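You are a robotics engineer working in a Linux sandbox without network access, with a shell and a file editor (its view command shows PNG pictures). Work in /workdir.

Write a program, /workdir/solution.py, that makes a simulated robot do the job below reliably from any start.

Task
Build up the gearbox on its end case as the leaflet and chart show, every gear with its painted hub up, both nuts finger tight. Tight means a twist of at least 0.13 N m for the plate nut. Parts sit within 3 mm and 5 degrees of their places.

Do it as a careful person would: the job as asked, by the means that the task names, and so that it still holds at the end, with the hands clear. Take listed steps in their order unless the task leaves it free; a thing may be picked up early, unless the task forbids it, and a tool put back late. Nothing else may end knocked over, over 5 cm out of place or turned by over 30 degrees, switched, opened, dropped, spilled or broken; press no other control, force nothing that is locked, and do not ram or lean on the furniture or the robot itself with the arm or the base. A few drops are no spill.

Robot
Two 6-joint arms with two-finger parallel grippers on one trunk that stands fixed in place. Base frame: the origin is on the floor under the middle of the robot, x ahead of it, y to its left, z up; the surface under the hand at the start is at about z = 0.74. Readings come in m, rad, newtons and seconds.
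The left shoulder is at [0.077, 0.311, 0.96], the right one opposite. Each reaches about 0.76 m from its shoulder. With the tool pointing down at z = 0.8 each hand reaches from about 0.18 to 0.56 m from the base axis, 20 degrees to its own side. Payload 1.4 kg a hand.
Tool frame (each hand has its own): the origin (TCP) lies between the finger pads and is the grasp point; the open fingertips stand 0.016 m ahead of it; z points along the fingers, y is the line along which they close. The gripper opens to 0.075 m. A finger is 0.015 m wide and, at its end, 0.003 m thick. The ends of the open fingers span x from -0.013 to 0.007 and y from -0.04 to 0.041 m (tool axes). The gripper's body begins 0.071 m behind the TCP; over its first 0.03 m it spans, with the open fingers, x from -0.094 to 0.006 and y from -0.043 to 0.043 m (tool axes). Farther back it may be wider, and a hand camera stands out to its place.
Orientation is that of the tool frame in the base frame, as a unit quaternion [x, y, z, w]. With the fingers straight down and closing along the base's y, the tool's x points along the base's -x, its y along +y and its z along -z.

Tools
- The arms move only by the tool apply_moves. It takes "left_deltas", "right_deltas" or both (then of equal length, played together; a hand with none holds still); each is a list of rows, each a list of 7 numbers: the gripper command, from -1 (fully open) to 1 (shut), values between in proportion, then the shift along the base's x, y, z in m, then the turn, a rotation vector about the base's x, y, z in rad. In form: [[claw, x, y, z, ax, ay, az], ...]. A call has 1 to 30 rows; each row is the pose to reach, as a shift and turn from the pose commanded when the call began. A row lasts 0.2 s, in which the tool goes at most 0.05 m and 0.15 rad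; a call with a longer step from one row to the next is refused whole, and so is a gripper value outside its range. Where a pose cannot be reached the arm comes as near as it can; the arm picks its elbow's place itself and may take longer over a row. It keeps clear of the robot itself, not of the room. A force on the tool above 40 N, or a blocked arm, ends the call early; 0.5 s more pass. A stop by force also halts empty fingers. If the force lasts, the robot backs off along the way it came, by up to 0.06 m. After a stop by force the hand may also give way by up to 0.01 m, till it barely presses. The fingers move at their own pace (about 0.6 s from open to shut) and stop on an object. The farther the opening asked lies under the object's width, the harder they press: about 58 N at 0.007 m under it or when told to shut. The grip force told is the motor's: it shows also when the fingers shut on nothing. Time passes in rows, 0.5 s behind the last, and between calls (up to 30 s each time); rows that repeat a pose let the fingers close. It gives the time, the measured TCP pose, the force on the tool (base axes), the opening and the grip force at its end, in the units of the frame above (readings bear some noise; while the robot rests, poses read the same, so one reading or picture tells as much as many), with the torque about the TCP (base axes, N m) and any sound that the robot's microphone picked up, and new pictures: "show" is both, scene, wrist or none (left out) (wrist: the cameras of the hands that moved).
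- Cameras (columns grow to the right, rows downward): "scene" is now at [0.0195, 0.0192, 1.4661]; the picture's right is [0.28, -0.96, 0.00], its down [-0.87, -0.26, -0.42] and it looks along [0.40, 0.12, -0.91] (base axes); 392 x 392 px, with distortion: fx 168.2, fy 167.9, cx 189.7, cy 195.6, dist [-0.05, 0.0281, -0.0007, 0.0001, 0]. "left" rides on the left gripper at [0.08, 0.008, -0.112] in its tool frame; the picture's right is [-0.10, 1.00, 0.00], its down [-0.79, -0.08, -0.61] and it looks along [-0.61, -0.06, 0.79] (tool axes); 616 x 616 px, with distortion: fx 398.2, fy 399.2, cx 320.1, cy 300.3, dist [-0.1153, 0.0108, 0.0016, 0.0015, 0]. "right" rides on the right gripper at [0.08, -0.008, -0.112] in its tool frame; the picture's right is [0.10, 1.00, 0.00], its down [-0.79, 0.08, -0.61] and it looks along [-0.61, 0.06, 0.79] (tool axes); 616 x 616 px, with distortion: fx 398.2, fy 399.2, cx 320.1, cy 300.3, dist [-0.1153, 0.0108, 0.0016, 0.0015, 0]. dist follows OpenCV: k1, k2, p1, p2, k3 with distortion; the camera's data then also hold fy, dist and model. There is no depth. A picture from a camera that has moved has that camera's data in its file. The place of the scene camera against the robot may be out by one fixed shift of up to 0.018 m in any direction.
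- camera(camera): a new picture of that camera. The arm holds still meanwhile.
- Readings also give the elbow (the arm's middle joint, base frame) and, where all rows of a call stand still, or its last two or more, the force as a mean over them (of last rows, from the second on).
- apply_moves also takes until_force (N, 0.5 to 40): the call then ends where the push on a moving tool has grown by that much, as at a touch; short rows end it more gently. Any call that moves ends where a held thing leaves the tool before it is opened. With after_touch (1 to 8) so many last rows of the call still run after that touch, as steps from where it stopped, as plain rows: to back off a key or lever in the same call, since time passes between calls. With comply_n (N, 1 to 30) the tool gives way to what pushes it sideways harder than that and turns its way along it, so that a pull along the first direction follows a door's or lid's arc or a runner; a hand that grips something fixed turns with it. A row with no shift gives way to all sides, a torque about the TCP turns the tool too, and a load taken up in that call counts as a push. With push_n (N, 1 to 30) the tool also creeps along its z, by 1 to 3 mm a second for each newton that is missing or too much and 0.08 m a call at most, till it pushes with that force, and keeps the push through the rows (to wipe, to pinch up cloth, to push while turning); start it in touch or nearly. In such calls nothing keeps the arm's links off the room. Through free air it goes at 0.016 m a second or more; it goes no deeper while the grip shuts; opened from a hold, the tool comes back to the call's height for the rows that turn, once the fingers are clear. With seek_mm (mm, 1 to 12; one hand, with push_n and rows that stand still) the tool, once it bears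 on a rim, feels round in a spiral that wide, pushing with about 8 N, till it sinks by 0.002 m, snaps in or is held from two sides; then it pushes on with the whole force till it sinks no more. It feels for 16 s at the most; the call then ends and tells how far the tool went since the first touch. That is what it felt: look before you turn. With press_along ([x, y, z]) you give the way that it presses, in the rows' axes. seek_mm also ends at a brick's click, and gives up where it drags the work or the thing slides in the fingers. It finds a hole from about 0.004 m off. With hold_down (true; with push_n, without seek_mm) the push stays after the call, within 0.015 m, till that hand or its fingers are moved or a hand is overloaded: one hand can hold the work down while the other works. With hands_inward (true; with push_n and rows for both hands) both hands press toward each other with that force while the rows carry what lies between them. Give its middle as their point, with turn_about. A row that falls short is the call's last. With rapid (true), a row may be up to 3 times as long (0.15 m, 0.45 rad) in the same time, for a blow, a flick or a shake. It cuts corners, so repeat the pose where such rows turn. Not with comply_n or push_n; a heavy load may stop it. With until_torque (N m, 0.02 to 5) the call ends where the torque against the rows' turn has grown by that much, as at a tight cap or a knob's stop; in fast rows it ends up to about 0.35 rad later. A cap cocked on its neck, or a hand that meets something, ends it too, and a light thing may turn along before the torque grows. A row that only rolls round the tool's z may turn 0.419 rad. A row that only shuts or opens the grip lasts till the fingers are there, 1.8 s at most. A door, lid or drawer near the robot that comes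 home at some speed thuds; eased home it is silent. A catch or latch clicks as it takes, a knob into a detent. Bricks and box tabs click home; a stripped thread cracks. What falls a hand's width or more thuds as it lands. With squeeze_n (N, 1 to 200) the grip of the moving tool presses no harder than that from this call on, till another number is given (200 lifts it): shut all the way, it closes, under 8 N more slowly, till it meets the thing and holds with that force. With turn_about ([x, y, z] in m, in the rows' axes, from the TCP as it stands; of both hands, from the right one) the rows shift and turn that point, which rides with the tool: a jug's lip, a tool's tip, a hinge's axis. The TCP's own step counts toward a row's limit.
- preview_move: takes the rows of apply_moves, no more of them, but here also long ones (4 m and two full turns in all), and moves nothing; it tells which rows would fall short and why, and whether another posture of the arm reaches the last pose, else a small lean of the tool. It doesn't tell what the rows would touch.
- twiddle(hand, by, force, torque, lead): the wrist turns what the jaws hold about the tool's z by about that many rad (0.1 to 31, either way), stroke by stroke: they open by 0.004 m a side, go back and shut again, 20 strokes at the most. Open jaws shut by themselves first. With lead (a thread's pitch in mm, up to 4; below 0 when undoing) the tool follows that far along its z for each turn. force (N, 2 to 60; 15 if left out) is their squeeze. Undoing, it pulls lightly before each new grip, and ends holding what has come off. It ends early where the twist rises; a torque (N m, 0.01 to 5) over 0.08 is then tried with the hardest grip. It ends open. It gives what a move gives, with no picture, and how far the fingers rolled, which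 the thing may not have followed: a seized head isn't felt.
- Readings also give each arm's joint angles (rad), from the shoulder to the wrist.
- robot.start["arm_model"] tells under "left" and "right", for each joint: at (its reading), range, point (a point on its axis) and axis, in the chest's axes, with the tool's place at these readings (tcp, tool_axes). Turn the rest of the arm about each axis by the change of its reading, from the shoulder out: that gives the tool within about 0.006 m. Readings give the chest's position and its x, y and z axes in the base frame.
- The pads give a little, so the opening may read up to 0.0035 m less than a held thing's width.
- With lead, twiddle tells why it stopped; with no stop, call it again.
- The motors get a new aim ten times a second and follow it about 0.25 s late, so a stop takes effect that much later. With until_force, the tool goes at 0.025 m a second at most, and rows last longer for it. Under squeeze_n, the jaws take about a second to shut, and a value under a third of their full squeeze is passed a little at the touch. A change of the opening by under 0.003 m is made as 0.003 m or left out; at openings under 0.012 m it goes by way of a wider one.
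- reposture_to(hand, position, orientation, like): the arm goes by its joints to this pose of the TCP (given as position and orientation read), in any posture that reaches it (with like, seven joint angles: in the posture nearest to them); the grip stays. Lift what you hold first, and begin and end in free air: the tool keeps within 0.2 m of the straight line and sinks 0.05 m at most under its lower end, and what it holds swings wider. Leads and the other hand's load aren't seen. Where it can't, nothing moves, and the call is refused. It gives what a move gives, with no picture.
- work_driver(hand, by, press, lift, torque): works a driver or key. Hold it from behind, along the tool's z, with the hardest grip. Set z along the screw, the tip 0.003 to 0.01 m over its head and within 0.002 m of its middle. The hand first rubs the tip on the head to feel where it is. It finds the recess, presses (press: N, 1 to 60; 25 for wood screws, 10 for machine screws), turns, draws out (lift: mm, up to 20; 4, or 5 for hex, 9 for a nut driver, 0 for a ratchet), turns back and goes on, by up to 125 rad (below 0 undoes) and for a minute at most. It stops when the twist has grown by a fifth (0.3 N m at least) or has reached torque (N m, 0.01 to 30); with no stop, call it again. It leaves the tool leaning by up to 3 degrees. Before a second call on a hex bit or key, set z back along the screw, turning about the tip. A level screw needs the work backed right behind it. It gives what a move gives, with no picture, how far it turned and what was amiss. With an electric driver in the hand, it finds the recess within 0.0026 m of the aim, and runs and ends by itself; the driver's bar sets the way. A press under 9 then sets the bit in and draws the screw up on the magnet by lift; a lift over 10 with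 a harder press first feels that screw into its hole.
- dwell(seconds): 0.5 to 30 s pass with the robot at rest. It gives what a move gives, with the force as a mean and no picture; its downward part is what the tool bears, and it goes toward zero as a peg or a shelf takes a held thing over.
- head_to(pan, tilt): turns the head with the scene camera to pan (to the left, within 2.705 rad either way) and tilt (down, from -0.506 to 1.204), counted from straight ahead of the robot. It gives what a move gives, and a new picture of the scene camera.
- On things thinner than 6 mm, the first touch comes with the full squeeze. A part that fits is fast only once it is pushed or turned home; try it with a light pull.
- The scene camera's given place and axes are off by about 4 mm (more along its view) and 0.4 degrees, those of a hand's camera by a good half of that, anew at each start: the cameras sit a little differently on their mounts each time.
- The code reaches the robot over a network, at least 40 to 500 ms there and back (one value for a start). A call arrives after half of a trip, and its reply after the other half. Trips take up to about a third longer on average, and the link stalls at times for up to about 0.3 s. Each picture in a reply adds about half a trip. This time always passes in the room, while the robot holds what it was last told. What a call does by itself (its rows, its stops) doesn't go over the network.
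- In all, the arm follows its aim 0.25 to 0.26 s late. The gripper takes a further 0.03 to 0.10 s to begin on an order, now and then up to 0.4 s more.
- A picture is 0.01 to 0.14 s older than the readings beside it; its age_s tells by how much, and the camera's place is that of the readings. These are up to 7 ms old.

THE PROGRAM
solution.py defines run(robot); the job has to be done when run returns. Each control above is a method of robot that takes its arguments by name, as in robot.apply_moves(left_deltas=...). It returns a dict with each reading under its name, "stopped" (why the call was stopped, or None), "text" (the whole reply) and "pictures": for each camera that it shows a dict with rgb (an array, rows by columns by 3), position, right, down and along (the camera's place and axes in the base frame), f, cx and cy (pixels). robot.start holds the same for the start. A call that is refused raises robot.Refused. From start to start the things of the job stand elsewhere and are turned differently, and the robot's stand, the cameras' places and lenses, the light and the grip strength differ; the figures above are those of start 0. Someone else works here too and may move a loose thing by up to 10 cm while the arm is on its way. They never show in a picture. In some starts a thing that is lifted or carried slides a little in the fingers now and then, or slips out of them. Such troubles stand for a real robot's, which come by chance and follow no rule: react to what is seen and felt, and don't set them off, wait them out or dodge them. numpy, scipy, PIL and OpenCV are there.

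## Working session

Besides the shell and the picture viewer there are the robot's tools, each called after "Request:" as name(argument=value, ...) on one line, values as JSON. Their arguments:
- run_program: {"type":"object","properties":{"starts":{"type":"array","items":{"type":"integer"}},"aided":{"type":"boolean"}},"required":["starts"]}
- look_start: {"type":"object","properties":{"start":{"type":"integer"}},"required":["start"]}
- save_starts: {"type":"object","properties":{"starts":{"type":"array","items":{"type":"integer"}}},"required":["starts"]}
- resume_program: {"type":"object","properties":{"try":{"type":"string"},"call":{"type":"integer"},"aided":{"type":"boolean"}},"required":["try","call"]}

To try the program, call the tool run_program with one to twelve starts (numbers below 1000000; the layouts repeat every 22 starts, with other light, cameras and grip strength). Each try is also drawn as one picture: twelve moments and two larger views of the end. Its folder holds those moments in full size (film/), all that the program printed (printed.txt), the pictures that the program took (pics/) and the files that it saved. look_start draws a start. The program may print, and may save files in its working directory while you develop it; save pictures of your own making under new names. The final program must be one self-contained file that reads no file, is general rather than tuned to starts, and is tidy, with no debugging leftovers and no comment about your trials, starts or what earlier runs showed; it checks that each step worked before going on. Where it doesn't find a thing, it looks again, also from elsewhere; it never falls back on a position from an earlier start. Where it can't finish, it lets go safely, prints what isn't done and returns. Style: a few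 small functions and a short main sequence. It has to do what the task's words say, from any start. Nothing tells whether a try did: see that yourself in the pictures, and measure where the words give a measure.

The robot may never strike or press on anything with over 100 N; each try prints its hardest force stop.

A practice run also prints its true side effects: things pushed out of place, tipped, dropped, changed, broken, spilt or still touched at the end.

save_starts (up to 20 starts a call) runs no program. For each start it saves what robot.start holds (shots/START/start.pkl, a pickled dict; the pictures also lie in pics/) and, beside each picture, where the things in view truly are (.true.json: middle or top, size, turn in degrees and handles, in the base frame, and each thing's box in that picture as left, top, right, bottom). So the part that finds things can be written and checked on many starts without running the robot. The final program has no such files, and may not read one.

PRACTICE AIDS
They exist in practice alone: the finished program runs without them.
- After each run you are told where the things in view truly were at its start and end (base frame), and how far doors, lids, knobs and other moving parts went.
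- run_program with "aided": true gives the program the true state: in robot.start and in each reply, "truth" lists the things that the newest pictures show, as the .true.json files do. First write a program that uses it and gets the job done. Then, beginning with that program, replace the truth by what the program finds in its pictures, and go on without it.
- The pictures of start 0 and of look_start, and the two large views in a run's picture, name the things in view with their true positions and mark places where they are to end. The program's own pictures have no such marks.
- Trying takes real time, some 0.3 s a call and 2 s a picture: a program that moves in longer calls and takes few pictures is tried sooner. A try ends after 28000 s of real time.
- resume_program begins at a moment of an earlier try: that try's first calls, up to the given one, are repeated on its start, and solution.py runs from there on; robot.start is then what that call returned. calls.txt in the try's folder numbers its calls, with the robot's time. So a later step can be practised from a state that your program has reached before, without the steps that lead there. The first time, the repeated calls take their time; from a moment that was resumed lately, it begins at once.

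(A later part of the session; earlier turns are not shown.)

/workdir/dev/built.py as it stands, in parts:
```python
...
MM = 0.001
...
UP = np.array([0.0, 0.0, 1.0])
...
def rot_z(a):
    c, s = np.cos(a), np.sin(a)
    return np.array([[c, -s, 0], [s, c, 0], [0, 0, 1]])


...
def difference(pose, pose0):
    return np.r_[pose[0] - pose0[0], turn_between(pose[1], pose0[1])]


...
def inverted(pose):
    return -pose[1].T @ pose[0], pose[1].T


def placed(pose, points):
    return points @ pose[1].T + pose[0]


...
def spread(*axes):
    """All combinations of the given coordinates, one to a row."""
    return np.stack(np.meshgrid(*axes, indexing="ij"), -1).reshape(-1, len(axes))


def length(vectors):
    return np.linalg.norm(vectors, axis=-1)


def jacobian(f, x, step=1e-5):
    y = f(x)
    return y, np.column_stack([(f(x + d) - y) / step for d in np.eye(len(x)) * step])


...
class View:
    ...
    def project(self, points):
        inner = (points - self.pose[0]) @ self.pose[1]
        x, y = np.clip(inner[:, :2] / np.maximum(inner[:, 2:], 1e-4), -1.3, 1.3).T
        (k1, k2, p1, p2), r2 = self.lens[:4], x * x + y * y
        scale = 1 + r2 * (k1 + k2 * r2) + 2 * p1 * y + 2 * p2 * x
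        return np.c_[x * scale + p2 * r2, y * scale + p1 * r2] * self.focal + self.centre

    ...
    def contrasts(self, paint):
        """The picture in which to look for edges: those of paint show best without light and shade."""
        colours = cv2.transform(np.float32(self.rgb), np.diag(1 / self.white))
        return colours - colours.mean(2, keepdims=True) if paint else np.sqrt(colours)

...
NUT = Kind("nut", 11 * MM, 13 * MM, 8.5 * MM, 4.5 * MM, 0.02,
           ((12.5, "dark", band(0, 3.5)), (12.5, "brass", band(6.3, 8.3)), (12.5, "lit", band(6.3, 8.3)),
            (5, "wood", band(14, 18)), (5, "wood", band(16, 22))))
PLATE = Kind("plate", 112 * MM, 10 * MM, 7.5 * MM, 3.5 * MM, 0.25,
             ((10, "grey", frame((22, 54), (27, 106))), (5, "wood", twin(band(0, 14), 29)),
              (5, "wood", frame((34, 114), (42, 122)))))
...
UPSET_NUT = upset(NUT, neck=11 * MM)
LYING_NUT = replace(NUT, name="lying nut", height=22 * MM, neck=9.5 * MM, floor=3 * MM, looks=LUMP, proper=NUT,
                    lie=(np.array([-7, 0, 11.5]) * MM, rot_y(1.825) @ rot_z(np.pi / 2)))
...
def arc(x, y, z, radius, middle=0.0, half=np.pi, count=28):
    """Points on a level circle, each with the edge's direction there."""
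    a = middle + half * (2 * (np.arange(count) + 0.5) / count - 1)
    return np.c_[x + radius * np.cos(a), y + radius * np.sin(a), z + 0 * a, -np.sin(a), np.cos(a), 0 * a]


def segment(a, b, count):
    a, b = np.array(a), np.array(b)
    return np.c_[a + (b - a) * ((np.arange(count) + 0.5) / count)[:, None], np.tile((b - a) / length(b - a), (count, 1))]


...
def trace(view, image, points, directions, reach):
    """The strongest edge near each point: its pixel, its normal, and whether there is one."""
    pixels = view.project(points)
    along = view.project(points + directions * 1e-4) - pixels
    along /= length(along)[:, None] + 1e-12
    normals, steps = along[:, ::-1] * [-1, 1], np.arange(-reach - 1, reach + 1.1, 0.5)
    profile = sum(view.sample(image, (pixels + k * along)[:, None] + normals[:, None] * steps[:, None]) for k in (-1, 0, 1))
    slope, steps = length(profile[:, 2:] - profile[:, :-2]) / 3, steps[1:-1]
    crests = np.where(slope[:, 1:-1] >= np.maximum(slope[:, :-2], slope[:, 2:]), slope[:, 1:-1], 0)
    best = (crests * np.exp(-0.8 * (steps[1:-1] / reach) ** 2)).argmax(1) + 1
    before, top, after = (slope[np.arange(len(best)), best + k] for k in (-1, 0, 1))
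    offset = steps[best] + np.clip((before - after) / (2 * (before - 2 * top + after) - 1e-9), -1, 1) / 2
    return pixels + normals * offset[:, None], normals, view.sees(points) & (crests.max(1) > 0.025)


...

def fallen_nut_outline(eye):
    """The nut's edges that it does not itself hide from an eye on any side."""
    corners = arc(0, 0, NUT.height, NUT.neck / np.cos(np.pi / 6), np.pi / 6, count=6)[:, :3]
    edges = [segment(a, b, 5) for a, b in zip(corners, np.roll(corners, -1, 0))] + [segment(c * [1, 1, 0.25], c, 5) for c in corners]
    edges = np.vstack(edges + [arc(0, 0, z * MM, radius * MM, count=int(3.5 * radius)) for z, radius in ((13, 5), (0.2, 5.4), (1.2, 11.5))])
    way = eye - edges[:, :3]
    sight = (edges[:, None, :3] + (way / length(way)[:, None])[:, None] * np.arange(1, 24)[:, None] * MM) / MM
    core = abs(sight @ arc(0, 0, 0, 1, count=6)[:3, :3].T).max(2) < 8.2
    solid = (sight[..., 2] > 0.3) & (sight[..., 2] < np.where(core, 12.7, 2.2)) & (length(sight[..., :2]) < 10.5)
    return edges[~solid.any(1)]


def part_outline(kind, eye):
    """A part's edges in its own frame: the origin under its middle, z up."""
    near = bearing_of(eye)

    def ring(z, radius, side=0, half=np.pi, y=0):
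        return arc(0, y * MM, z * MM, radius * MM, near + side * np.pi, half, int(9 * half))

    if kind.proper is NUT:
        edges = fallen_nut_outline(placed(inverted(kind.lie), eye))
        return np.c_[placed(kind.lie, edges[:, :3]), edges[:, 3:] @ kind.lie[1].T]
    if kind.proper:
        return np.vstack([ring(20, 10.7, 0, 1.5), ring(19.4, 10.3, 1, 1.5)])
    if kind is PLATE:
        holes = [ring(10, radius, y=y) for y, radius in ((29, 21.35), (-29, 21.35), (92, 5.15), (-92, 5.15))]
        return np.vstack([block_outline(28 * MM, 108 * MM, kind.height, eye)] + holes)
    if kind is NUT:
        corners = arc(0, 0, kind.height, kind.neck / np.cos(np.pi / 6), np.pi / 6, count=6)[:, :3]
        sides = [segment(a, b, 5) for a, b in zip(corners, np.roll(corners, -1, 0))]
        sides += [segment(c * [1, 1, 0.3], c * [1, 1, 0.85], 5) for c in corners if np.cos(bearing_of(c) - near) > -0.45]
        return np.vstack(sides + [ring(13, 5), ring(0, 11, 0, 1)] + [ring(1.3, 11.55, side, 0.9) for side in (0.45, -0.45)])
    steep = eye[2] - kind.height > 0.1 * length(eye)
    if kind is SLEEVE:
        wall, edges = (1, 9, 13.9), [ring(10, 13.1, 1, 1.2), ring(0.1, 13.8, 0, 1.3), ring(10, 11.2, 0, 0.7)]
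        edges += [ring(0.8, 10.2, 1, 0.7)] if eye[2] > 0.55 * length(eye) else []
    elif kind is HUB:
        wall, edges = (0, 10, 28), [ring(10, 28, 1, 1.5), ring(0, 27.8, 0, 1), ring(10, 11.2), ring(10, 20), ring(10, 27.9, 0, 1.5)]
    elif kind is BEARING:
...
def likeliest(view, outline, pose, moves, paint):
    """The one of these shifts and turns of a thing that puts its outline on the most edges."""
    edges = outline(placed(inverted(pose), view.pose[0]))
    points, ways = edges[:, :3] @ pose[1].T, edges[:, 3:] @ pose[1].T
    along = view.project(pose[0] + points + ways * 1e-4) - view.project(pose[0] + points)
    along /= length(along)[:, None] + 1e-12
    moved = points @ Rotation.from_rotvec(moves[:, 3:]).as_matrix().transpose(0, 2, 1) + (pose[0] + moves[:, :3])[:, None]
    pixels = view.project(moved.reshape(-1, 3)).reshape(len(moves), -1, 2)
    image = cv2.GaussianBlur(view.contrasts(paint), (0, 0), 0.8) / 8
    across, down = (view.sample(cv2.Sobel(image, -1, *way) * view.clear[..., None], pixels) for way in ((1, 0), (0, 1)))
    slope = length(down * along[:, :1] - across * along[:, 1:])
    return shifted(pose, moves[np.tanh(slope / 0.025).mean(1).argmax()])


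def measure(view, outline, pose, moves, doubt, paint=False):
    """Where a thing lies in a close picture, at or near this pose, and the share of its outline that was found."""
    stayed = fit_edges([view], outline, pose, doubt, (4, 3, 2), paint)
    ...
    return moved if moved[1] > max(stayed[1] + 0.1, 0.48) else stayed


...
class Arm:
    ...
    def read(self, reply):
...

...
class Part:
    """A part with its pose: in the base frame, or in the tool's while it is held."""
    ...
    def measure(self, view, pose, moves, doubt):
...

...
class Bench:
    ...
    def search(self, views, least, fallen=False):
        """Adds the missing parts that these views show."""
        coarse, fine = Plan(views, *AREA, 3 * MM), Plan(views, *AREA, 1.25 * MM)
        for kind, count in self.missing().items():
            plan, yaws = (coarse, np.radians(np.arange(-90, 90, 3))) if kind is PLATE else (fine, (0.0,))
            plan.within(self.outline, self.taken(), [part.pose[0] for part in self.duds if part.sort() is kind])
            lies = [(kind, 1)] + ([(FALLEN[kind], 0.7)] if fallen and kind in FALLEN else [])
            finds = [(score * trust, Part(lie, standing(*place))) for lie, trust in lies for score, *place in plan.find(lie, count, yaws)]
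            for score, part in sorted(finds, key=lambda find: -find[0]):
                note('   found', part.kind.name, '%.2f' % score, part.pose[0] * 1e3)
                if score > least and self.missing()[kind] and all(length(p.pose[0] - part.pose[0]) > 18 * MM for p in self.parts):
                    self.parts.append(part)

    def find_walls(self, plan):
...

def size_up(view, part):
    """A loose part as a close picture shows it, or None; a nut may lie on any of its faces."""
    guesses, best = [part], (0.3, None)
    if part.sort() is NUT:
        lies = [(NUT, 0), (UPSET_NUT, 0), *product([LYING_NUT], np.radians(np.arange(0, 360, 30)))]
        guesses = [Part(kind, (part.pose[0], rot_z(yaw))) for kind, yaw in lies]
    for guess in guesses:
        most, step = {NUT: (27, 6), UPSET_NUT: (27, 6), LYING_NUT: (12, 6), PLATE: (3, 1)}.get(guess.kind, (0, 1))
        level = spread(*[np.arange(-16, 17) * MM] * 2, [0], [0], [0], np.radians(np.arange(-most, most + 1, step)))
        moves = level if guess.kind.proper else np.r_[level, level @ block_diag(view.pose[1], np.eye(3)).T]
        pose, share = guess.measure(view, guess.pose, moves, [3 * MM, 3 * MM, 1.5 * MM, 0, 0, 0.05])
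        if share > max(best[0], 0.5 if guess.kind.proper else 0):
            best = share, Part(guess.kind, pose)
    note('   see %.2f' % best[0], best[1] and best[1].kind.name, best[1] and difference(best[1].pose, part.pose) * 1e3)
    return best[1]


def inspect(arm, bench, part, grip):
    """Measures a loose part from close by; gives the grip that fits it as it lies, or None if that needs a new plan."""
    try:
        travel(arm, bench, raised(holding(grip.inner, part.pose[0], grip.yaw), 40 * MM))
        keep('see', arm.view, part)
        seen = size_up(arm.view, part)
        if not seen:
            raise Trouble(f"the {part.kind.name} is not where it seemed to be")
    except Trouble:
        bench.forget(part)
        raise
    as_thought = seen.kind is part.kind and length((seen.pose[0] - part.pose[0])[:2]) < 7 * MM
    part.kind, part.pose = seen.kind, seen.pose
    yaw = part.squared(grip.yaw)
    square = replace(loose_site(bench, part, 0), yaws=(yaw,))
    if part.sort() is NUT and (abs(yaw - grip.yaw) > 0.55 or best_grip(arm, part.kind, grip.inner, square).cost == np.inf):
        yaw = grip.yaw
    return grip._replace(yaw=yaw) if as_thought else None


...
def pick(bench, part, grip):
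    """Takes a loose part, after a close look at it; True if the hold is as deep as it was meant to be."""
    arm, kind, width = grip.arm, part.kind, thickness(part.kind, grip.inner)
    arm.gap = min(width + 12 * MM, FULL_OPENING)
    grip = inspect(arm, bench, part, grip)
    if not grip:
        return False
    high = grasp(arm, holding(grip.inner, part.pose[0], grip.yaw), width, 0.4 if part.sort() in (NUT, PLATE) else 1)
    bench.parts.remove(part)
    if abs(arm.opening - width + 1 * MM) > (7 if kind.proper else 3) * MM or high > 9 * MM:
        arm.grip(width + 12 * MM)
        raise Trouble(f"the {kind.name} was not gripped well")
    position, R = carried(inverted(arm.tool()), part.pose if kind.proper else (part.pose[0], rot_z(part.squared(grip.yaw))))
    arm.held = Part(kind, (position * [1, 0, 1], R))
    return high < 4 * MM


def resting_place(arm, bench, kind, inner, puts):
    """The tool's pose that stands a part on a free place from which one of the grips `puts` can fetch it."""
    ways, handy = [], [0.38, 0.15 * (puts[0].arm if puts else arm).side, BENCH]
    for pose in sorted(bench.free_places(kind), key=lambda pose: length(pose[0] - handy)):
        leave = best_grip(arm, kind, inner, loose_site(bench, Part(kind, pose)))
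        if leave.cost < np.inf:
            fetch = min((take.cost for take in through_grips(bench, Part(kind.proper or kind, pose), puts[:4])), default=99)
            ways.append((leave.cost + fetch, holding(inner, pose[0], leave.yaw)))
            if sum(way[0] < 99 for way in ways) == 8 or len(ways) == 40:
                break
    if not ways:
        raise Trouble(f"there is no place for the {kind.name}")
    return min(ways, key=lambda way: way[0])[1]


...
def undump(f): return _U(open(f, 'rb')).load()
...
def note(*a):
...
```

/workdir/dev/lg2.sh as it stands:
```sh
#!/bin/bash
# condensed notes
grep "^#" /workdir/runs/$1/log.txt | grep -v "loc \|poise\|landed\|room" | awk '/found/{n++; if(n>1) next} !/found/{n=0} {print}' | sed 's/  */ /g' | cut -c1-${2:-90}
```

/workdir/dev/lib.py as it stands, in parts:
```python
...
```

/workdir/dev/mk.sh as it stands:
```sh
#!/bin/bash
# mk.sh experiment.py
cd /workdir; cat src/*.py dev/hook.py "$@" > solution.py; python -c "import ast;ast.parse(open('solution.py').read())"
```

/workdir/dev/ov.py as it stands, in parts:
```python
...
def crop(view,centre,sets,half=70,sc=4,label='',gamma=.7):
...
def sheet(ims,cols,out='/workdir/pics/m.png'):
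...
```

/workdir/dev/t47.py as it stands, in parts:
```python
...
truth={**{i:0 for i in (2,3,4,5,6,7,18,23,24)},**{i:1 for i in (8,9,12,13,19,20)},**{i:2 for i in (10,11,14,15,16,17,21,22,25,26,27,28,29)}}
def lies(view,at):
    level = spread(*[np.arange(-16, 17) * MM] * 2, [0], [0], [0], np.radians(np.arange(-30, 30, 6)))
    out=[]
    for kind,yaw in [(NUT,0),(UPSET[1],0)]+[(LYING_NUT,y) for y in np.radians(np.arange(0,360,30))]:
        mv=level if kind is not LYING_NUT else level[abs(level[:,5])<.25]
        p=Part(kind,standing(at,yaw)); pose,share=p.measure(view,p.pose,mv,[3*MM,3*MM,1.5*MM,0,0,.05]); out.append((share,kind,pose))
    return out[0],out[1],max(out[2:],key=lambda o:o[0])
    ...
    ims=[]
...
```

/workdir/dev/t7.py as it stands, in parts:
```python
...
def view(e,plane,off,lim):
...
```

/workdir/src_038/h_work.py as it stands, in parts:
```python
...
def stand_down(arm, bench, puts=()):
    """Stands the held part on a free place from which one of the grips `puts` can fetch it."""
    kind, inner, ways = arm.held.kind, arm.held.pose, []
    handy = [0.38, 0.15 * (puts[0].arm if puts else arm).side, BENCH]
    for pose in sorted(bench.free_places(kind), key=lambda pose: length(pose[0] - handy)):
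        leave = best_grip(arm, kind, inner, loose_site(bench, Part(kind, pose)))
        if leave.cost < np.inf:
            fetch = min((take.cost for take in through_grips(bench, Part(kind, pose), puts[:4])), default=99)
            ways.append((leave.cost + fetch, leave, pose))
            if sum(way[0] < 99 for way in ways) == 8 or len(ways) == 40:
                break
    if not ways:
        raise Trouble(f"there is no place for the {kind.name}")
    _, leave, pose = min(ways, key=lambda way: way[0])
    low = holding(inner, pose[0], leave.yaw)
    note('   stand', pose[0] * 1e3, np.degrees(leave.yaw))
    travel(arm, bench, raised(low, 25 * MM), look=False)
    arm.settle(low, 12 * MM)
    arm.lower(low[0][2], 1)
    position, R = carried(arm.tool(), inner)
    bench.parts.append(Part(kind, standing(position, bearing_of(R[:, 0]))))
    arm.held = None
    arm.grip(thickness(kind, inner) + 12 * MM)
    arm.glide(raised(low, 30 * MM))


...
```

View /workdir/pics/m.png

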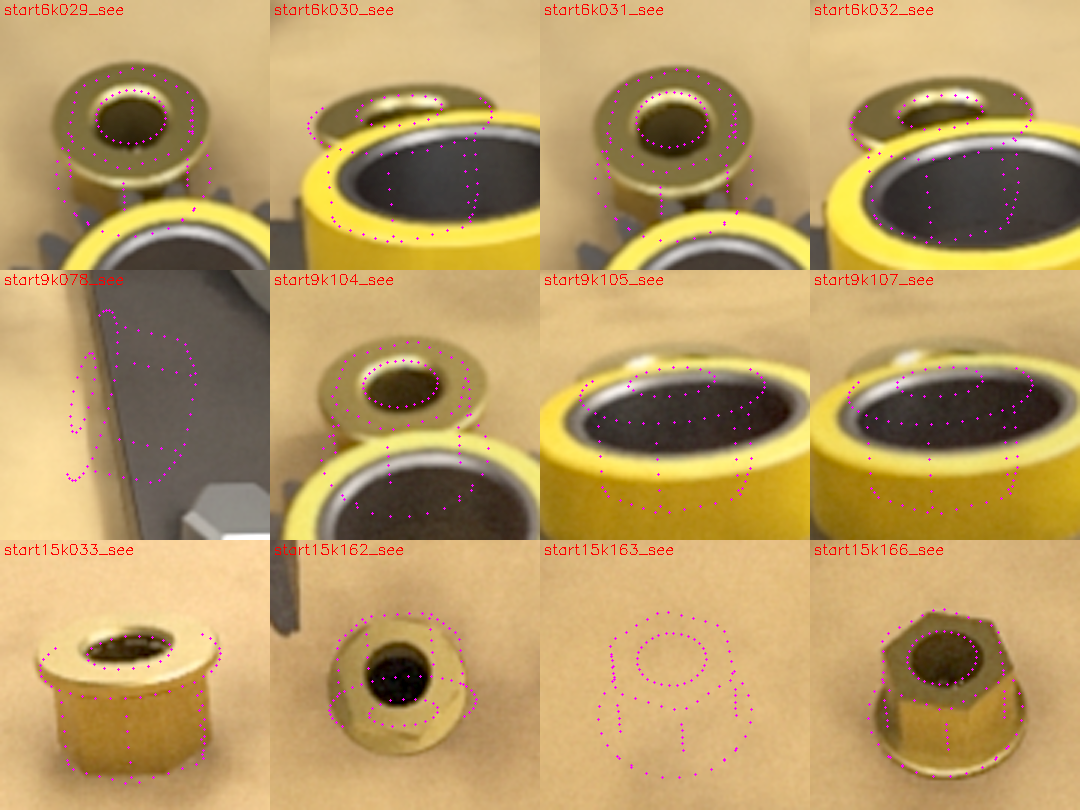

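```bash
cd /workdir && cat > dev/sub.py <<'E'
def sub(f,a,b):
    f='/workdir/src/'+[x for x in __import__('os').listdir('/workdir/src') if x.startswith(f)][0] if len(f)==1 else f
    s=open(f).read(); assert s.count(a)==1,(f,a,s.count(a)); open(f,'w').write(s.replace(a,b))
def cut(f,a,b,new):
    f='/workdir/src/'+[x for x in __import__('os').listdir('/workdir/src') if x.startswith(f)][0]
    s=open(f).read(); i=s.index(a); j=s.index(b,i); open(f,'w').write(s[:i]+new+s[j:])
E
cd dev; python - <<'E'
from sub import *
cut('d','def fallen_nut_outline','def part_outline','''def hexagon():
    """The corners of the nut's top, and the edges between them."""
    corners = arc(0, 0, NUT.height, NUT.neck / np.cos(np.pi / 6), np.pi / 6, count=6)[:, :3]
    return corners, [segment(a, b, 5) for a, b in zip(corners, np.roll(corners, -1, 0))]


def fallen_nut_outline(eye):
    """The nut's edges that it does not itself hide from an eye on any side; its flange has a rounded rim."""
    (corners, sides), rim = hexagon(), arc(0, 0, 1.2 * MM, 10.3 * MM, count=40)
    out = unit(np.cross(rim[:, 3:], eye - rim[:, :3]))
    rim[:, :3] += 1.25 * MM * out * np.sign((out * rim[:, :3])[:, :2].sum(1, keepdims=True))
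    bores = [arc(0, 0, z * MM, radius * MM, count=18) for z, radius in ((13, 5), (0.2, 5.4))]
    edges = np.vstack(sides + [segment(c * [1, 1, 0.25], c, 5) for c in corners] + bores + [rim])
    sight = edges[:, None, :3] / MM + unit(eye - edges[:, :3])[:, None] * np.arange(1, 24)[:, None]
    core = abs(sight @ arc(0, 0, 0, 1, count=6)[:3, :3].T).max(2) < 8.2
    solid = (sight[..., 2] > 0.3) & (sight[..., 2] < np.where(core, 12.7, 2.2)) & (length(sight[..., :2]) < 10.5)
    return edges[~solid.any(1)]


''')
sub('d','''        corners = arc(0, 0, kind.height, kind.neck / np.cos(np.pi / 6), np.pi / 6, count=6)[:, :3]
        sides = [segment(a, b, 5) for a, b in zip(corners, np.roll(corners, -1, 0))]
''','''        corners, sides = hexagon()
''')
sub('a','def jacobian','''def unit(vectors):
    return vectors / (length(vectors)[..., None] + 1e-12)


def jacobian''')
sub('d','''    along = view.project(points + directions * 1e-4) - pixels
    along /= length(along)[:, None] + 1e-12
''','''    along = unit(view.project(points + directions * 1e-4) - pixels)
''')
sub('d','''    along = view.project(pose[0] + points + ways * 1e-4) - view.project(pose[0] + points)
    along /= length(along)[:, None] + 1e-12
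''','''    along = unit(view.project(pose[0] + points + ways * 1e-4) - view.project(pose[0] + points))
''')
sub('d','np.tile((b - a) / length(b - a), (count, 1))','np.tile(unit(b - a), (count, 1))')
sub('g','''                    self.parts.append(part)
''','''                    self.parts.append(Part(NUT, part.pose) if kind is NUT else part)
''')
cut('h','def size_up','def inspect','''def size_up(view, part):
    """A loose part as a close picture shows it, or None. A nut may lie on any face; once seen so, it may be hidden."""
    guesses, best = [part], (0.3, part if part.kind.proper is NUT else None)
    if part.kind is NUT:
        lies = [(UPSET_NUT, 0), *product([LYING_NUT], np.radians(np.arange(0, 360, 30)))]
        guesses += [Part(kind, (part.pose[0], rot_z(yaw))) for kind, yaw in lies]
    for guess in guesses:
        most, step = {NUT: (27, 6), UPSET_NUT: (27, 6), LYING_NUT: (12, 6), PLATE: (3, 1)}.get(guess.kind, (0, 1))
        level = spread(*[np.arange(-16, 17) * MM] * 2, [0], [0], [0], np.radians(np.arange(-most, most + 1, step)))
        moves = level if guess.kind.proper else np.r_[level, level @ block_diag(view.pose[1], np.eye(3)).T]
        pose, share = guess.measure(view, guess.pose, moves, [3 * MM, 3 * MM, 1.5 * MM, 0, 0, 0.05])
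        if share > max(best[0], 0.48 if guess.kind.proper else 0):
            best = share, Part(guess.kind, pose)
    note('   see %.2f' % best[0], best[1] and best[1].kind.name, best[1] and difference(best[1].pose, part.pose) * 1e3)
    return best[1]


''')
sub('h','''    if abs(arm.opening - width + 1 * MM) > (7 if kind.proper else 3) * MM or high > 9 * MM:
''','''    miss = abs(arm.opening - width + 1 * MM)
    if miss > (7 if kind.proper or kind is NUT else 3) * MM or high > 9 * MM:
''')
sub('h','return high < 4 * MM','return high < 4 * MM and miss < 3 * MM')
sub('h','True if the hold is as deep as it was meant to be','True if the hold is as it was meant to be')
sub('h','Part(kind.proper or kind, pose), puts','Part(kind, pose), puts')
sub('h','resting_place(arm, bench, kind, inner, puts)\n    note','resting_place(arm, bench, after, inner, puts)\n    note')
E
cd ..; sed -i 's/UPSET\[1\]/UPSET_NUT/' dev/t47.py; cat > dev/t49.py <<'E'
from t47 import *
import glob
S=[(truth[i],v,at) for i,(n,v,at) in enumerate(D) if i in truth]
for f in ['15/k033','15/k035','6/k029','9/k104','9/k030']:
    try: v,p=undump(f'runs/039_start{f}_see.pkl'); S.append((1,v,p.pose[0][:2]))
    except Exception as e: print(e)
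for t,v,at in S:
    if t: o=lies(v,at); print(t,np.array([x[0] for x in o]),end='; ')
E
python dev/t49.py
```

```text
[Errno 2] No such file or directory: 'runs/039_start9/k030_see.pkl'
1 [0.32 0.58 0.4 ]; 1 [0.32 0.59 0.46]; 2 [0.2  0.16 0.74]; 2 [0.41 0.51 0.68]; 1 [0.31 0.58 0.49]; 1 [0.33 0.61 0.49]; 2 [0.21 0.24 0.78]; 2 [0.2  0.39 0.67]; 2 [0.23 0.16 0.84]; 2 [0.2  0.13 0.69]; 1 [0.27 0.67 0.52]; 1 [0.45 0.73 0.51]; 2 [0.23 0.31 0.86]; 2 [0.25 0.27 0.73]; 2 [0.37 0.22 0.65]; 2 [0.35 0.24 0.7 ]; 2 [0.42 0.53 0.76]; 2 [0.25 0.15 0.84]; 2 [0.25 0.27 0.88]; 1 [0.34 0.65 0.32]; 1 [0.32 0.58 0.28]; 1 [0.41 0.62 0.35]; 1 [0.44 0.56 0.3 ]; 
```

```bash
cd /workdir && cat > dev/t50.py <<'E'
from t47 import *
import built
S=[(truth[i],v,at) for i,(n,v,at) in enumerate(D) if i in (8,12,19,20,11,27)]
for f in ['15/k033','6/k029']:
    v,p=undump(f'runs/039_start{f}_see.pkl'); S.append((1,v,p.pose[0][:2]))
ims=[]
for t,v,at in S:
    share,kind,pose=lies(v,at)[t]
    e=part_outline(kind,placed(inverted(pose),v.pose[0])); P=placed(pose,e[:,:3])
    px,n,good=trace(v,v.contrasts(False),P,e[:,3:]@pose[1].T,2); ok=good&(abs(((v.project(P)-px)*n).sum(1))<.8)
    ims.append(crop(v,pose[0]+UP*.008,[(P[ok],(0,255,0)),(P[~ok],(0,0,255))],half=34,sc=5,gamma=1,label='%.2f'%share))
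sheet(ims,4)
E
python dev/t50.py
```

```text
(no output)
```

View /workdir/pics/m.png

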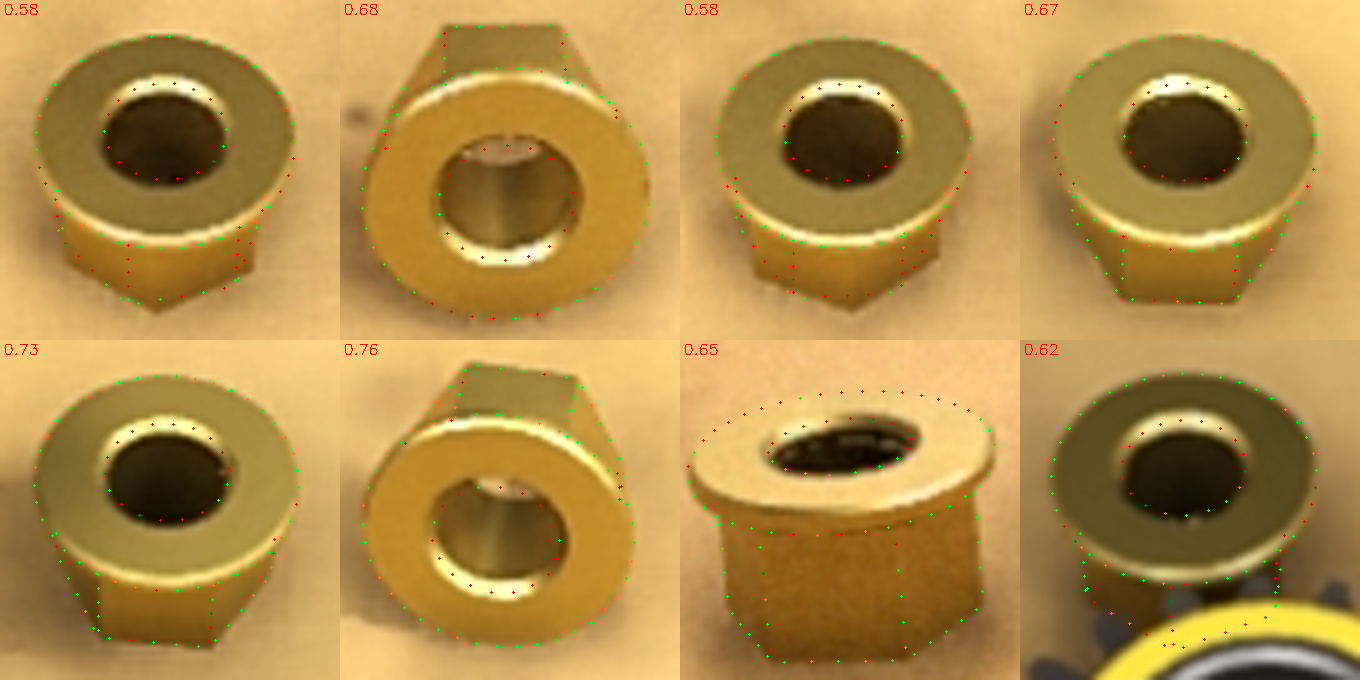

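```bash
cd /workdir && sed -i 's/((13, 5), (0.2, 5.4))/((13, 5), (0, 5.9))/' src/d_find.py && python dev/t49.py; dev/mk.sh dev/e9.py
```

```text
[Errno 2] No such file or directory: 'runs/039_start9/k030_see.pkl'
1 [0.32 0.7  0.39]; 1 [0.32 0.71 0.39]; 2 [0.2  0.22 0.84]; 2 [0.41 0.19 0.83]; 1 [0.31 0.79 0.53]; 1 [0.33 0.72 0.38]; 2 [0.21 0.25 0.86]; 2 [0.2  0.37 0.79]; 2 [0.23 0.18 0.9 ]; 2 [0.2  0.15 0.86]; 1 [0.27 0.75 0.51]; 1 [0.45 0.89 0.52]; 2 [0.23 0.27 0.86]; 2 [0.25 0.27 0.73]; 2 [0.37 0.29 0.85]; 2 [0.35 0.21 0.79]; 2 [0.42 0.52 0.86]; 2 [0.25 0.2  0.9 ]; 2 [0.25 0.25 0.88]; 1 [0.34 0.75 0.29]; 1 [0.32 0.68 0.3 ]; 1 [0.41 0.74 0.34]; 1 [0.44 0.67 0.37]; 
```

Request:
run_program(starts=[0,3,6,15])

```text
start 0: the program ran to its end; ended at 2202 s after 729 calls; force stops 0; side effects: none; picture: runs/040_start0/film.png
truly, at the start (base frame, m): eighteen tooth gear middle [0.593, 0.49, 0.75], turned -88.0 degrees; forty tooth gear middle [0.469, 0.716, 0.75], turned -24.0 degrees; twenty-three tooth gear middle [0.406, 0.601, 0.75], turned -47.0 degrees; spacer sleeve middle [0.394, -0.055, 0.745], turned -145.0 degrees; synchro hub middle [0.575, -0.232, 0.745], turned -58.0 degrees; twenty-three tooth gear middle [0.26, 0.324, 0.75], turned 103.0 degrees; thirty-five tooth gear middle [0.306, 0.508, 0.75], turned 41.0 degrees; spacer sleeve middle [0.268, -0.258, 0.745], turned 68.0 degrees; spacer sleeve middle [0.394, -0.133, 0.745], turned 134.0 degrees; twenty-seven tooth gear middle [0.291, 0.631, 0.75], turned 57.0 degrees; thirty-one tooth gear middle [0.413, 0.49, 0.75], turned 100.0 degrees; spacer sleeve middle [0.258, 0.039, 0.745], turned 49.0 degrees; synchro hub middle [0.26, -0.166, 0.745], turned -34.0 degrees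; thirty-one tooth gear middle [0.566, 0.388, 0.75], turned 22.0 degrees; twenty-seven tooth gear middle [0.436, 0.395, 0.75], turned 158.0 degrees; sealed bearing middle [0.361, -0.214, 0.746], turned -64.0 degrees
truly, at the end (base frame, m): eighteen tooth gear middle [0.593, 0.49, 0.75], turned -88.0 degrees; forty tooth gear middle [0.454, -0.258, 0.78], turned -44.0 degrees; twenty-three tooth gear middle [0.406, 0.601, 0.75], turned -47.0 degrees; spacer sleeve middle [0.394, -0.055, 0.745], turned -145.0 degrees; synchro hub middle [0.575, -0.232, 0.745], turned -58.0 degrees; thirty-five tooth gear middle [0.269, -0.077, 0.75], turned -67.0 degrees; spacer sleeve middle [0.268, -0.258, 0.745], turned 68.0 degrees; spacer sleeve middle [0.394, -0.133, 0.745], turned 134.0 degrees; twenty-seven tooth gear middle [0.291, 0.631, 0.75], turned 57.0 degrees; spacer sleeve middle [0.258, 0.039, 0.745], turned 49.0 degrees; synchro hub middle [0.26, -0.166, 0.745], turned -34.0 degrees; sealed bearing middle [0.361, -0.214, 0.746], turned -64.0 degrees; sealed bearing middle [0.483, -0.218, 0.746], turned -106.0 degrees; bearing plate middle [0.579, 0.145, 0.745], turned 82.0 degrees; plate nut middle [0.391, 0.014, 0.747], turned -134.0 degrees; plate nut middle [0.626, -0.07, 0.747], turned -79.0 degrees
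FLIPPED red gear 29 [301.9 -48.4 740. ]
Trying again: the upset red gear is not where it seemed to be
Trying again: the upset red gear is not where it seemed to be
Trying again: the upset red gear is not where it seemed to be
Trying again: the upset red gear is not where it seemed to be
Trying again: the upset red gear is not where it seemed to be
Trying again: the upset red gear is not where it seemed to be
Trying again: the upset red gear is not where it seemed to be
Trying again: the upset red gear is not where it seemed to be
Trying again: the upset red gear is not where it seemed to be
Trying again: the upset red gear is not where it seemed to be
Trying again: the upset red gear is not where it seemed to be
STUCK the red gear cannot be brought to its place
FLIPPED orange gear 671 [275.2 428.7 740. ]
Trying again: the orange gear is not where it seemed to be
RIGHTED 729

start 3: the program ran to its end; ended at 77 s after 24 calls; force stops 0; side effects: gb gear01 is still touched; picture: runs/040_start3/film.png
truly, at the start (base frame, m): eighteen tooth gear middle [0.677, 0.279, 0.75], turned -100.0 degrees; forty tooth gear middle [0.609, 0.517, 0.75], turned 58.0 degrees; twenty-three tooth gear middle [0.499, 0.561, 0.75], turned -61.0 degrees; spacer sleeve middle [0.496, -0.074, 0.745], turned 110.0 degrees; synchro hub middle [0.531, -0.258, 0.745], turned -105.0 degrees; twenty-three tooth gear middle [0.434, 0.281, 0.75], turned -118.0 degrees; thirty-five tooth gear middle [0.401, 0.377, 0.75], turned 33.0 degrees; spacer sleeve middle [0.356, -0.102, 0.745], turned 82.0 degrees; spacer sleeve middle [0.358, 0.043, 0.745], turned 150.0 degrees; twenty-seven tooth gear middle [0.384, 0.479, 0.75], turned 57.0 degrees; thirty-one tooth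 gear middle [0.558, 0.402, 0.75], turned 116.0 degrees; spacer sleeve middle [0.355, -0.383, 0.745], turned 8.0 degrees; synchro hub middle [0.529, -0.37, 0.745], turned -134.0 degrees; thirty-one tooth gear middle [0.692, 0.157, 0.75], turned -165.0 degrees; twenty-seven tooth gear middle [0.569, 0.303, 0.75], turned 174.0 degrees; sealed bearing middle [0.381, -0.226, 0.746], turned -178.0 degrees
truly, at the end (base frame, m): eighteen tooth gear middle [0.677, 0.279, 0.75], turned -100.0 degrees; forty tooth gear middle [0.609, 0.517, 0.75], turned 58.0 degrees; twenty-three tooth gear middle [0.499, 0.561, 0.75], turned -61.0 degrees; spacer sleeve middle [0.496, -0.074, 0.745], turned 110.0 degrees; synchro hub middle [0.531, -0.258, 0.745], turned -105.0 degrees; twenty-three tooth gear middle [0.434, 0.281, 0.75], turned -118.0 degrees; thirty-five tooth gear middle [0.401, 0.377, 0.75], turned 33.0 degrees; spacer sleeve middle [0.356, -0.102, 0.745], turned 82.0 degrees; spacer sleeve middle [0.358, 0.043, 0.745], turned 150.0 degrees; twenty-seven tooth gear middle [0.384, 0.479, 0.75], turned 57.0 degrees; thirty-one tooth gear middle [0.558, 0.402, 0.75], turned 116.0 degrees; spacer sleeve middle [0.355, -0.383, 0.745], turned 8.0 degrees; synchro hub middle [0.529, -0.37, 0.745], turned -134.0 degrees; thirty-one tooth gear middle [0.692, 0.157, 0.75], turned -165.0 degrees; twenty-seven tooth gear middle [0.569, 0.303, 0.75], turned 174.0 degrees; sealed bearing middle [0.381, -0.226, 0.746], turned -178.0 degrees
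Traceback (most recent call last):
  File "solution.py", line 1860, in run
    pick(bench,part,take); arm.held.kind=replace(K,neck=kind.neck); stand_down(arm,bench); at=bench.parts.pop().pose[0]; note('FLIPPED',kind.name,robot.n,at*1e3)
                                                                    ~~~~~~~~~~^^^^^^^^^^^
  File "solution.py", line 1501, in stand_down
    low = resting_place(arm, bench, after, inner, puts)
  File "solution.py", line 1492, in resting_place
    raise Trouble(f"there is no place for the {kind.name}")
<run_path>.Trouble: there is no place for the red gear

start 6: the program ran to its end; ended at 745 s after 279 calls; force stops 0; side effects: none; picture: runs/040_start6/film.png
truly, at the start (base frame, m): eighteen tooth gear middle [0.442, 0.552, 0.75], turned 156.0 degrees; forty tooth gear middle [0.282, 0.72, 0.75], turned -113.0 degrees; twenty-three tooth gear middle [0.357, 0.512, 0.75], turned 105.0 degrees; spacer sleeve middle [0.55, 0.098, 0.745], turned 18.0 degrees; synchro hub middle [0.567, -0.283, 0.745], turned -80.0 degrees; twenty-three tooth gear middle [0.272, 0.348, 0.75], turned 20.0 degrees; thirty-five tooth gear middle [0.255, 0.498, 0.75], turned -69.0 degrees; spacer sleeve middle [0.303, -0.096, 0.745], turned 84.0 degrees; spacer sleeve middle [0.259, -0.168, 0.745], turned 173.0 degrees; twenty-seven tooth gear middle [0.322, 0.613, 0.75], turned 100.0 degrees; thirty-one tooth gear middle [0.53, 0.396, 0.75], turned 64.0 degrees; spacer sleeve middle [0.612, -0.127, 0.745], turned -158.0 degrees; synchro hub middle [0.492, -0.094, 0.745], turned 109.0 degrees; thirty-one tooth gear middle [0.56, 0.174, 0.75], turned 21.0 degrees; twenty-seven tooth gear middle [0.421, 0.43, 0.75], turned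 133.0 degrees; sealed bearing middle [0.481, -0.174, 0.746], turned -3.0 degrees
truly, at the end (base frame, m): 
FLIPPED red gear 30 [526.4 549.3 740. ]
Trying again: the upset red gear was not gripped well
Trying again: the upset red gear was not gripped well
Trying again: the upset red gear was not gripped well
Trying again: the upset red gear was not gripped well
Trying again: the upset red gear is not where it seemed to be
Trying again: the upset red gear was not gripped well
  ! 136 stopped in row 5 (left hand): the held thing left the tool; the commanded pose is now the 
Trying again: the upset red gear slipped out
Trying again: the upset red gear was not gripped well
  ! 167 stopped in row 6 (left hand): the held thing left the tool; the commanded pose is now the 
Trying again: the upset red gear slipped out
Trying again: the upset red gear was not gripped well
  ! 200 stopped in row 5 (left hand): the held thing left the tool; the commanded pose is now the 
Trying again: the upset red gear slipped out
Trying again: the upset red gear was not gripped well
Trying again: the upset red gear was not gripped well
  ! 235 stopped in row 4 (left hand): the held thing left the tool; the commanded pose is now the 
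Trying again: the upset red gear slipped out
STUCK the red gear cannot be brought to its place
FLIPPED orange gear 247 [276.  453.4 740. ]
Trying again: the orange gear is not where it seemed to be
RIGHTED 279

start 15: the program ran to its end; ended at 1351 s after 438 calls; force stops 0; side effects: gb gear01 on the floor; picture: runs/040_start15/film.png
truly, at the start (base frame, m): eighteen tooth gear middle [0.548, 0.486, 0.75], turned 29.0 degrees; forty tooth gear middle [0.526, 0.64, 0.75], turned 20.0 degrees; twenty-three tooth gear middle [0.4, 0.579, 0.75], turned -46.0 degrees; spacer sleeve middle [0.239, 0.19, 0.745], turned 25.0 degrees; synchro hub middle [0.418, -0.247, 0.745], turned 81.0 degrees; twenty-three tooth gear middle [0.271, 0.315, 0.75], turned 145.0 degrees; thirty-five tooth gear middle [0.305, 0.519, 0.75], turned 150.0 degrees; spacer sleeve middle [0.618, -0.051, 0.745], turned -52.0 degrees; spacer sleeve middle [0.355, -0.177, 0.745], turned -161.0 degrees; twenty-seven tooth gear middle [0.288, 0.657, 0.75], turned -101.0 degrees; thirty-one tooth gear middle [0.421, 0.489, 0.75], turned 106.0 degrees; synchro hub middle [0.559, 0.158, 0.745], turned -73.0 degrees; thirty-one tooth gear middle [0.52, 0.262, 0.75], turned -131.0 degrees; twenty-seven tooth gear middle [0.468, 0.383, 0.75], turned -106.0 degrees; sealed bearing middle [0.291, -0.253, 0.746], turned -45.0 degrees; sealed bearing middle [0.54, 0.079, 0.746], turned 121.0 degrees
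truly, at the end (base frame, m): eighteen tooth gear middle [0.548, 0.486, 0.75], turned 29.0 degrees; twenty-three tooth gear middle [0.4, 0.579, 0.75], turned -46.0 degrees; synchro hub middle [0.418, -0.247, 0.745], turned 81.0 degrees; thirty-five tooth gear middle [0.305, 0.519, 0.75], turned 150.0 degrees; spacer sleeve middle [0.355, -0.177, 0.745], turned -161.0 degrees; twenty-seven tooth gear middle [0.36, -0.079, 0.75], turned -169.0 degrees; thirty-one tooth gear middle [0.421, 0.489, 0.75], turned 106.0 degrees; spacer sleeve middle [0.295, -0.047, 0.745], turned -123.0 degrees; thirty-one tooth gear middle [0.52, 0.262, 0.75], turned -131.0 degrees; twenty-seven tooth gear middle [0.468, 0.383, 0.75], turned -106.0 degrees; sealed bearing middle [0.291, -0.253, 0.746], turned -45.0 degrees; bearing plate middle [0.444, 0.005, 0.745], turned 0.0 degrees; plate nut middle [0.533, -0.199, 0.747], turned -67.0 degrees; gear stack chart middle [0.775, -0.023, 0.873], turned -90.0 degrees
FLIPPED red gear 31 [ 276.8 -125.4  740. ]
Trying again: the upset red gear was not gripped well
Trying again: the upset red gear is not where it seemed to be
Trying again: the upset red gear was not gripped well
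Trying again: the upset red gear was not gripped well
Trying again: the upset red gear is not where it seemed to be
Trying again: the upset red gear is not where it seemed to be
Trying again: the upset red gear is not where it seemed to be
Trying again: the upset red gear was not gripped well
Trying again: the upset red gear was not gripped well
Trying again: the upset red gear was not gripped well
  ! 256 ['heard: thud, thud']
Trying again: the upset red gear was not gripped well
Trying again: the upset red gear is not where it seemed to be
Trying again: the upset red gear is not where it seemed to be
STUCK the red gear cannot be brought to its place
FLIPPED green gear 388 [248.2 424.7 740. ]
Trying again: the green gear is not where it seemed to be
RIGHTED 438
```

```bash
cd /workdir && for s in 0 6 15; do echo == $s; dev/lg2.sh 040_start$s 100 | grep -v "found\|Trying" | head -24; echo ..; dev/lg2.sh 040_start$s 100 | tail -13; done;  python dev/ov.py 4 120 1 $(ls runs/040_start0/*see* | sed -n 2,5p) $(ls runs/040_start6/*see* | sed -n 2,5p) $(ls runs/040_start15/*see* | sed -n 2,5p)
```

```text
== 0
# see 1.00 red gear [-1.4 1.6 0.3 -0. 0. 0. ]
# down [ 2.5 0.2 0.8 -1.5 -5.8 -1.7] width 29.0 [-4.3, -2.3, 2.3]
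# stand red gear [295.3 -54. 804.4] [-59. 41.9]
# FLIPPED red gear 29 [301.9 -48.4 740. ]
# > red gear left False cost 4.3 [ 46. -79.5] [452.7 320.6]
# see 0.30 None None
# > red gear right False cost 8.2 [54. 53.5] [359.5 104.5]
# see 0.30 None None
# > red gear left False cost 2.9 [20.5 2.1] [345.7 148.6]
# see 0.30 None None
# > red gear right False cost 9.1 [48. 47.4] [350.7 113.1]
# see 0.30 None None
# > red gear right False cost 1.8 [25. 18.6] [345.7 125.6]
# see 0.30 None None
# > red gear right False cost 3.3 [23.5 -1.7] [345.6 161.9]
# see 0.30 None None
# > red gear right False cost 3.1 [19. -3.] [344.5 137.7]
# see 0.30 None None
# > red gear right False cost 5.1 [20.5 -1.1] [344.4 172.3]
# see 0.30 None None
# > red gear right False cost 4.2 [22. 7.2] [343.2 184.3]
# see 0.30 None None
# > red gear left False cost 4.5 [ 49. -79.3] [450.1 321.6]
# see 0.30 None None
..
# > orange gear left False cost 9.4 [ 51. -20.4] [299.7 450.2]
# see 0.96 upset orange gear [-0.3 -2.1 -0.2 0. 0. 0. ]
# down [-1. 0.9 -0.4 -2. -0.2 6. ] width 67.3 [-2.1, -0.2, 2.9]
# stand orange gear [270.7 -53.4 804.4] [-59. 39.1]
# > orange gear left True cost 1.3 [ 25. -66.2] [272.6 -49.3]
# see 0.30 None None
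# Trying again: the orange gear is not where it seemed to be
# found orange gear 0.47 [295.5 -34.5 740. ]
# > orange gear left True cost 1.3 [ 25. -62.4] [295.5 -34.5]
# see 0.94 orange gear [ 1. 0.8 0.1 -0. 0. 0. ]
# down [-1.1 -2.1 1. -1.4 6.9 -2.2] width 29.4 [-2.0, 3.2, 2.2]
# stand orange gear [274.4 -73. 767.8] [ 24.9 -67.7]
# RIGHTED 729
== 6
# see 1.00 red gear [-0.9 1.7 0. -0. 0. -0. ]
# down [ 2.2 1. 0.9 2.8 -3.1 -1.8] width 29.2 [-2.9, -1.7, 2.1]
# stand red gear [523.7 555.9 804.4] [-59. -76.7]
# FLIPPED red gear 30 [526.4 549.3 740. ]
# > red gear left False cost 8.5 [54. 56.9] [516.5 531.5]
# see 0.92 upset red gear [ 6.7 5.7 -3.1 -0. 0. 0.5]
# > red gear left False cost 9.0 [51. 64.6] [523.2 537.1]
# see 0.92 upset red gear [ 0.2 1.4 -0.1 -0. 0. -0. ]
# down [ 0.1 -4.9 -4.7 -20.7 5.8 -14. ] width 0.0 [-1.8, -1.1, 2.2]
# > red gear left False cost 8.4 [54. 28.] [531.5 551. ]
# see 0.88 upset red gear [12.6 6.4 -1.8 -0. 0. 0. ]
# > red gear left False cost 8.5 [51. 28.] [544.1 557.4]
# see 1.00 upset red gear [ 1.3 -0.9 0.1 -0. 0. -0. ]
# down [ 17.8 0.7 13.3 24.8 -54.6 -22.3] width 31.3 [-0.5, -1.1, 4.1]
# > red gear left False cost 9.0 [48. 29.2] [530. 563.1]
# see 0.96 upset red gear [ 7.9 3.2 -3.2 -0. 0. 1. ]
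# > red gear left False cost 9.0 [48. 29.1] [537.9 566.3]
# see 1.00 upset red gear [ 1.8 -0.2 -0.4 -0. 0. 0. ]
# down [ -3.8 -3.4 -4. -15.6 19.4 -2.1] width 0.0 [-3.5, -0.8, 3.1]
# > red gear left False cost 9.0 [48. 28.8] [556. 572.8]
# see 0.92 upset red gear [ 8.4 2.3 -2.8 -0. 0. -2.5]
# > red gear left False cost 9.0 [48. 28.6] [564.4 575.1]
# see 1.00 upset red gear [-0.1 1.6 -0.9 -0. 0. 0. ]
# down [ -2.6 -2. -4.6 -13.2 16.1 -0.7] width 0.0 [-2.3, -1.0, 2.9]
..
# > orange gear left False cost 9.3 [54. 77.7] [265.8 473.9]
# see 1.00 upset orange gear [ 0.3 0.2 -0. -0. 0. -0. ]
# down [-1.1 -0.3 -2.2 -6.4 9.1 -3.4] width 67.7 [1.1, -0.2, 0.8]
# stand orange gear [269.7 479.7 804.4] [-59. -43.4]
# > orange gear left True cost 1.4 [25. 61.4] [276. 474.4]
# see 0.30 None None
# Trying again: the orange gear is not where it seemed to be
# found orange gear 0.94 [295.7 457.6 740. ]
# > orange gear left True cost 1.4 [25. 56.3] [295.7 457.6]
# see 1.00 orange gear [ 0. 0. -0.3 -0. 0. -0. ]
# down [ 0.6 0. 1. 2. 0.8 -3.3] width 29.2 [-3.2, -0.4, 3.6]
# stand orange gear [497.2 498.7 767.8] [25.1 24.4]
# RIGHTED 279
== 15
# see 1.00 red gear [ 0.3 2.5 3.1 0. -0. 0.1]
# down [ 0.8 -1.8 -0.3 -7.7 -1. -1.6] width 29.2 [-4.4, -1.8, 2.9]
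# stand red gear [ 269.4 -128.5 804.4] [-59. 34.3]
# FLIPPED red gear 31 [ 276.8 -125.4 740. ]
# > red gear left False cost 8.3 [ 54. -74.6] [277.6 -71.5]
# see 0.58 upset red gear [-14.8 15.3 0.1 -0. 0. -0.1]
# > red gear left False cost 8.5 [ 54. -82.8] [262.8 -56.2]
# see 0.65 upset red gear [ 4.3 6.6 1.1 -0. 0. 0. ]
# > red gear left False cost 8.4 [ 54. -81.9] [267.1 -49.6]
# see 0.73 upset red gear [-1.1 0.6 -0.3 -0. 0. -0. ]
# down [-2.4 -1.4 -0.9 0.5 5.6 -5.9] width 0.0 [-0.6, 1.4, 1.6]
# > red gear left False cost 8.3 [ 54. -74.7] [276.8 -71.7]
# see 0.30 None None
# > red gear left False cost 9.1 [ 48. -74.7] [276.9 -71.7]
# see 0.69 upset red gear [ 4.3 -15.6 -1.1 0. -0. -0. ]
# > red gear left False cost 9.1 [ 48. -67.8] [281.2 -87.4]
# see 0.81 upset red gear [ 2. 0.7 0.1 0. -0. 0. ]
# down [ 8.6 -16.8 13.8 -74.3 -18.4 8.7] width 31.4 [1.1, 3.3, 6.4]
# > red gear left False cost 9.3 [ 48. -92.8] [258.5 -86. ]
# see 0.81 upset red gear [ 1.4 -15.5 -1. 0. -0. -0.1]
# > red gear left False cost 9.2 [ 48. -86.] [ 259.9 -101.4]
# see 0.85 upset red gear [ 0.6 0.6 -0.7 0. -0. -0. ]
# down [ 5.6 -19.3 13.3 -71.7 -8.3 -6.4] width 31.8 [1.8, 2.2, 9.8]
# > red gear right False cost 10.3 [ 48. 116.1] [242.6 -92.9]
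..
# > green gear left False cost 9.9 [51. 82.1] [247.7 442. ]
# see 0.92 upset green gear [ 0.7 1. 1.2 -0. -0. -0. ]
# down [-3.5 -1.7 -1.4 -1.1 19.6 -3. ] width 52.2 [-0.1, -1.2, 4.1]
# stand green gear [351.1 398.5 804.4] [-59. 109.]
# > green gear left True cost 1.3 [25. 19.] [348.6 399.6]
# see 0.30 None None
# Trying again: the green gear is not where it seemed to be
# found green gear 0.38 [346.3 423.5 740. ]
# > green gear left True cost 1.3 [25. 23.3] [346.3 423.5]
# see 1.00 green gear [-1. -1.5 -0. 0. -0. 0. ]
# down [-0.1 -1.1 0.8 -3.6 1.5 -4.6] width 28.9 [-3.0, -0.1, 2.5]
# stand green gear [347.7 -71.9 767.6] [ 24.8 -52.3]
# RIGHTED 438
```

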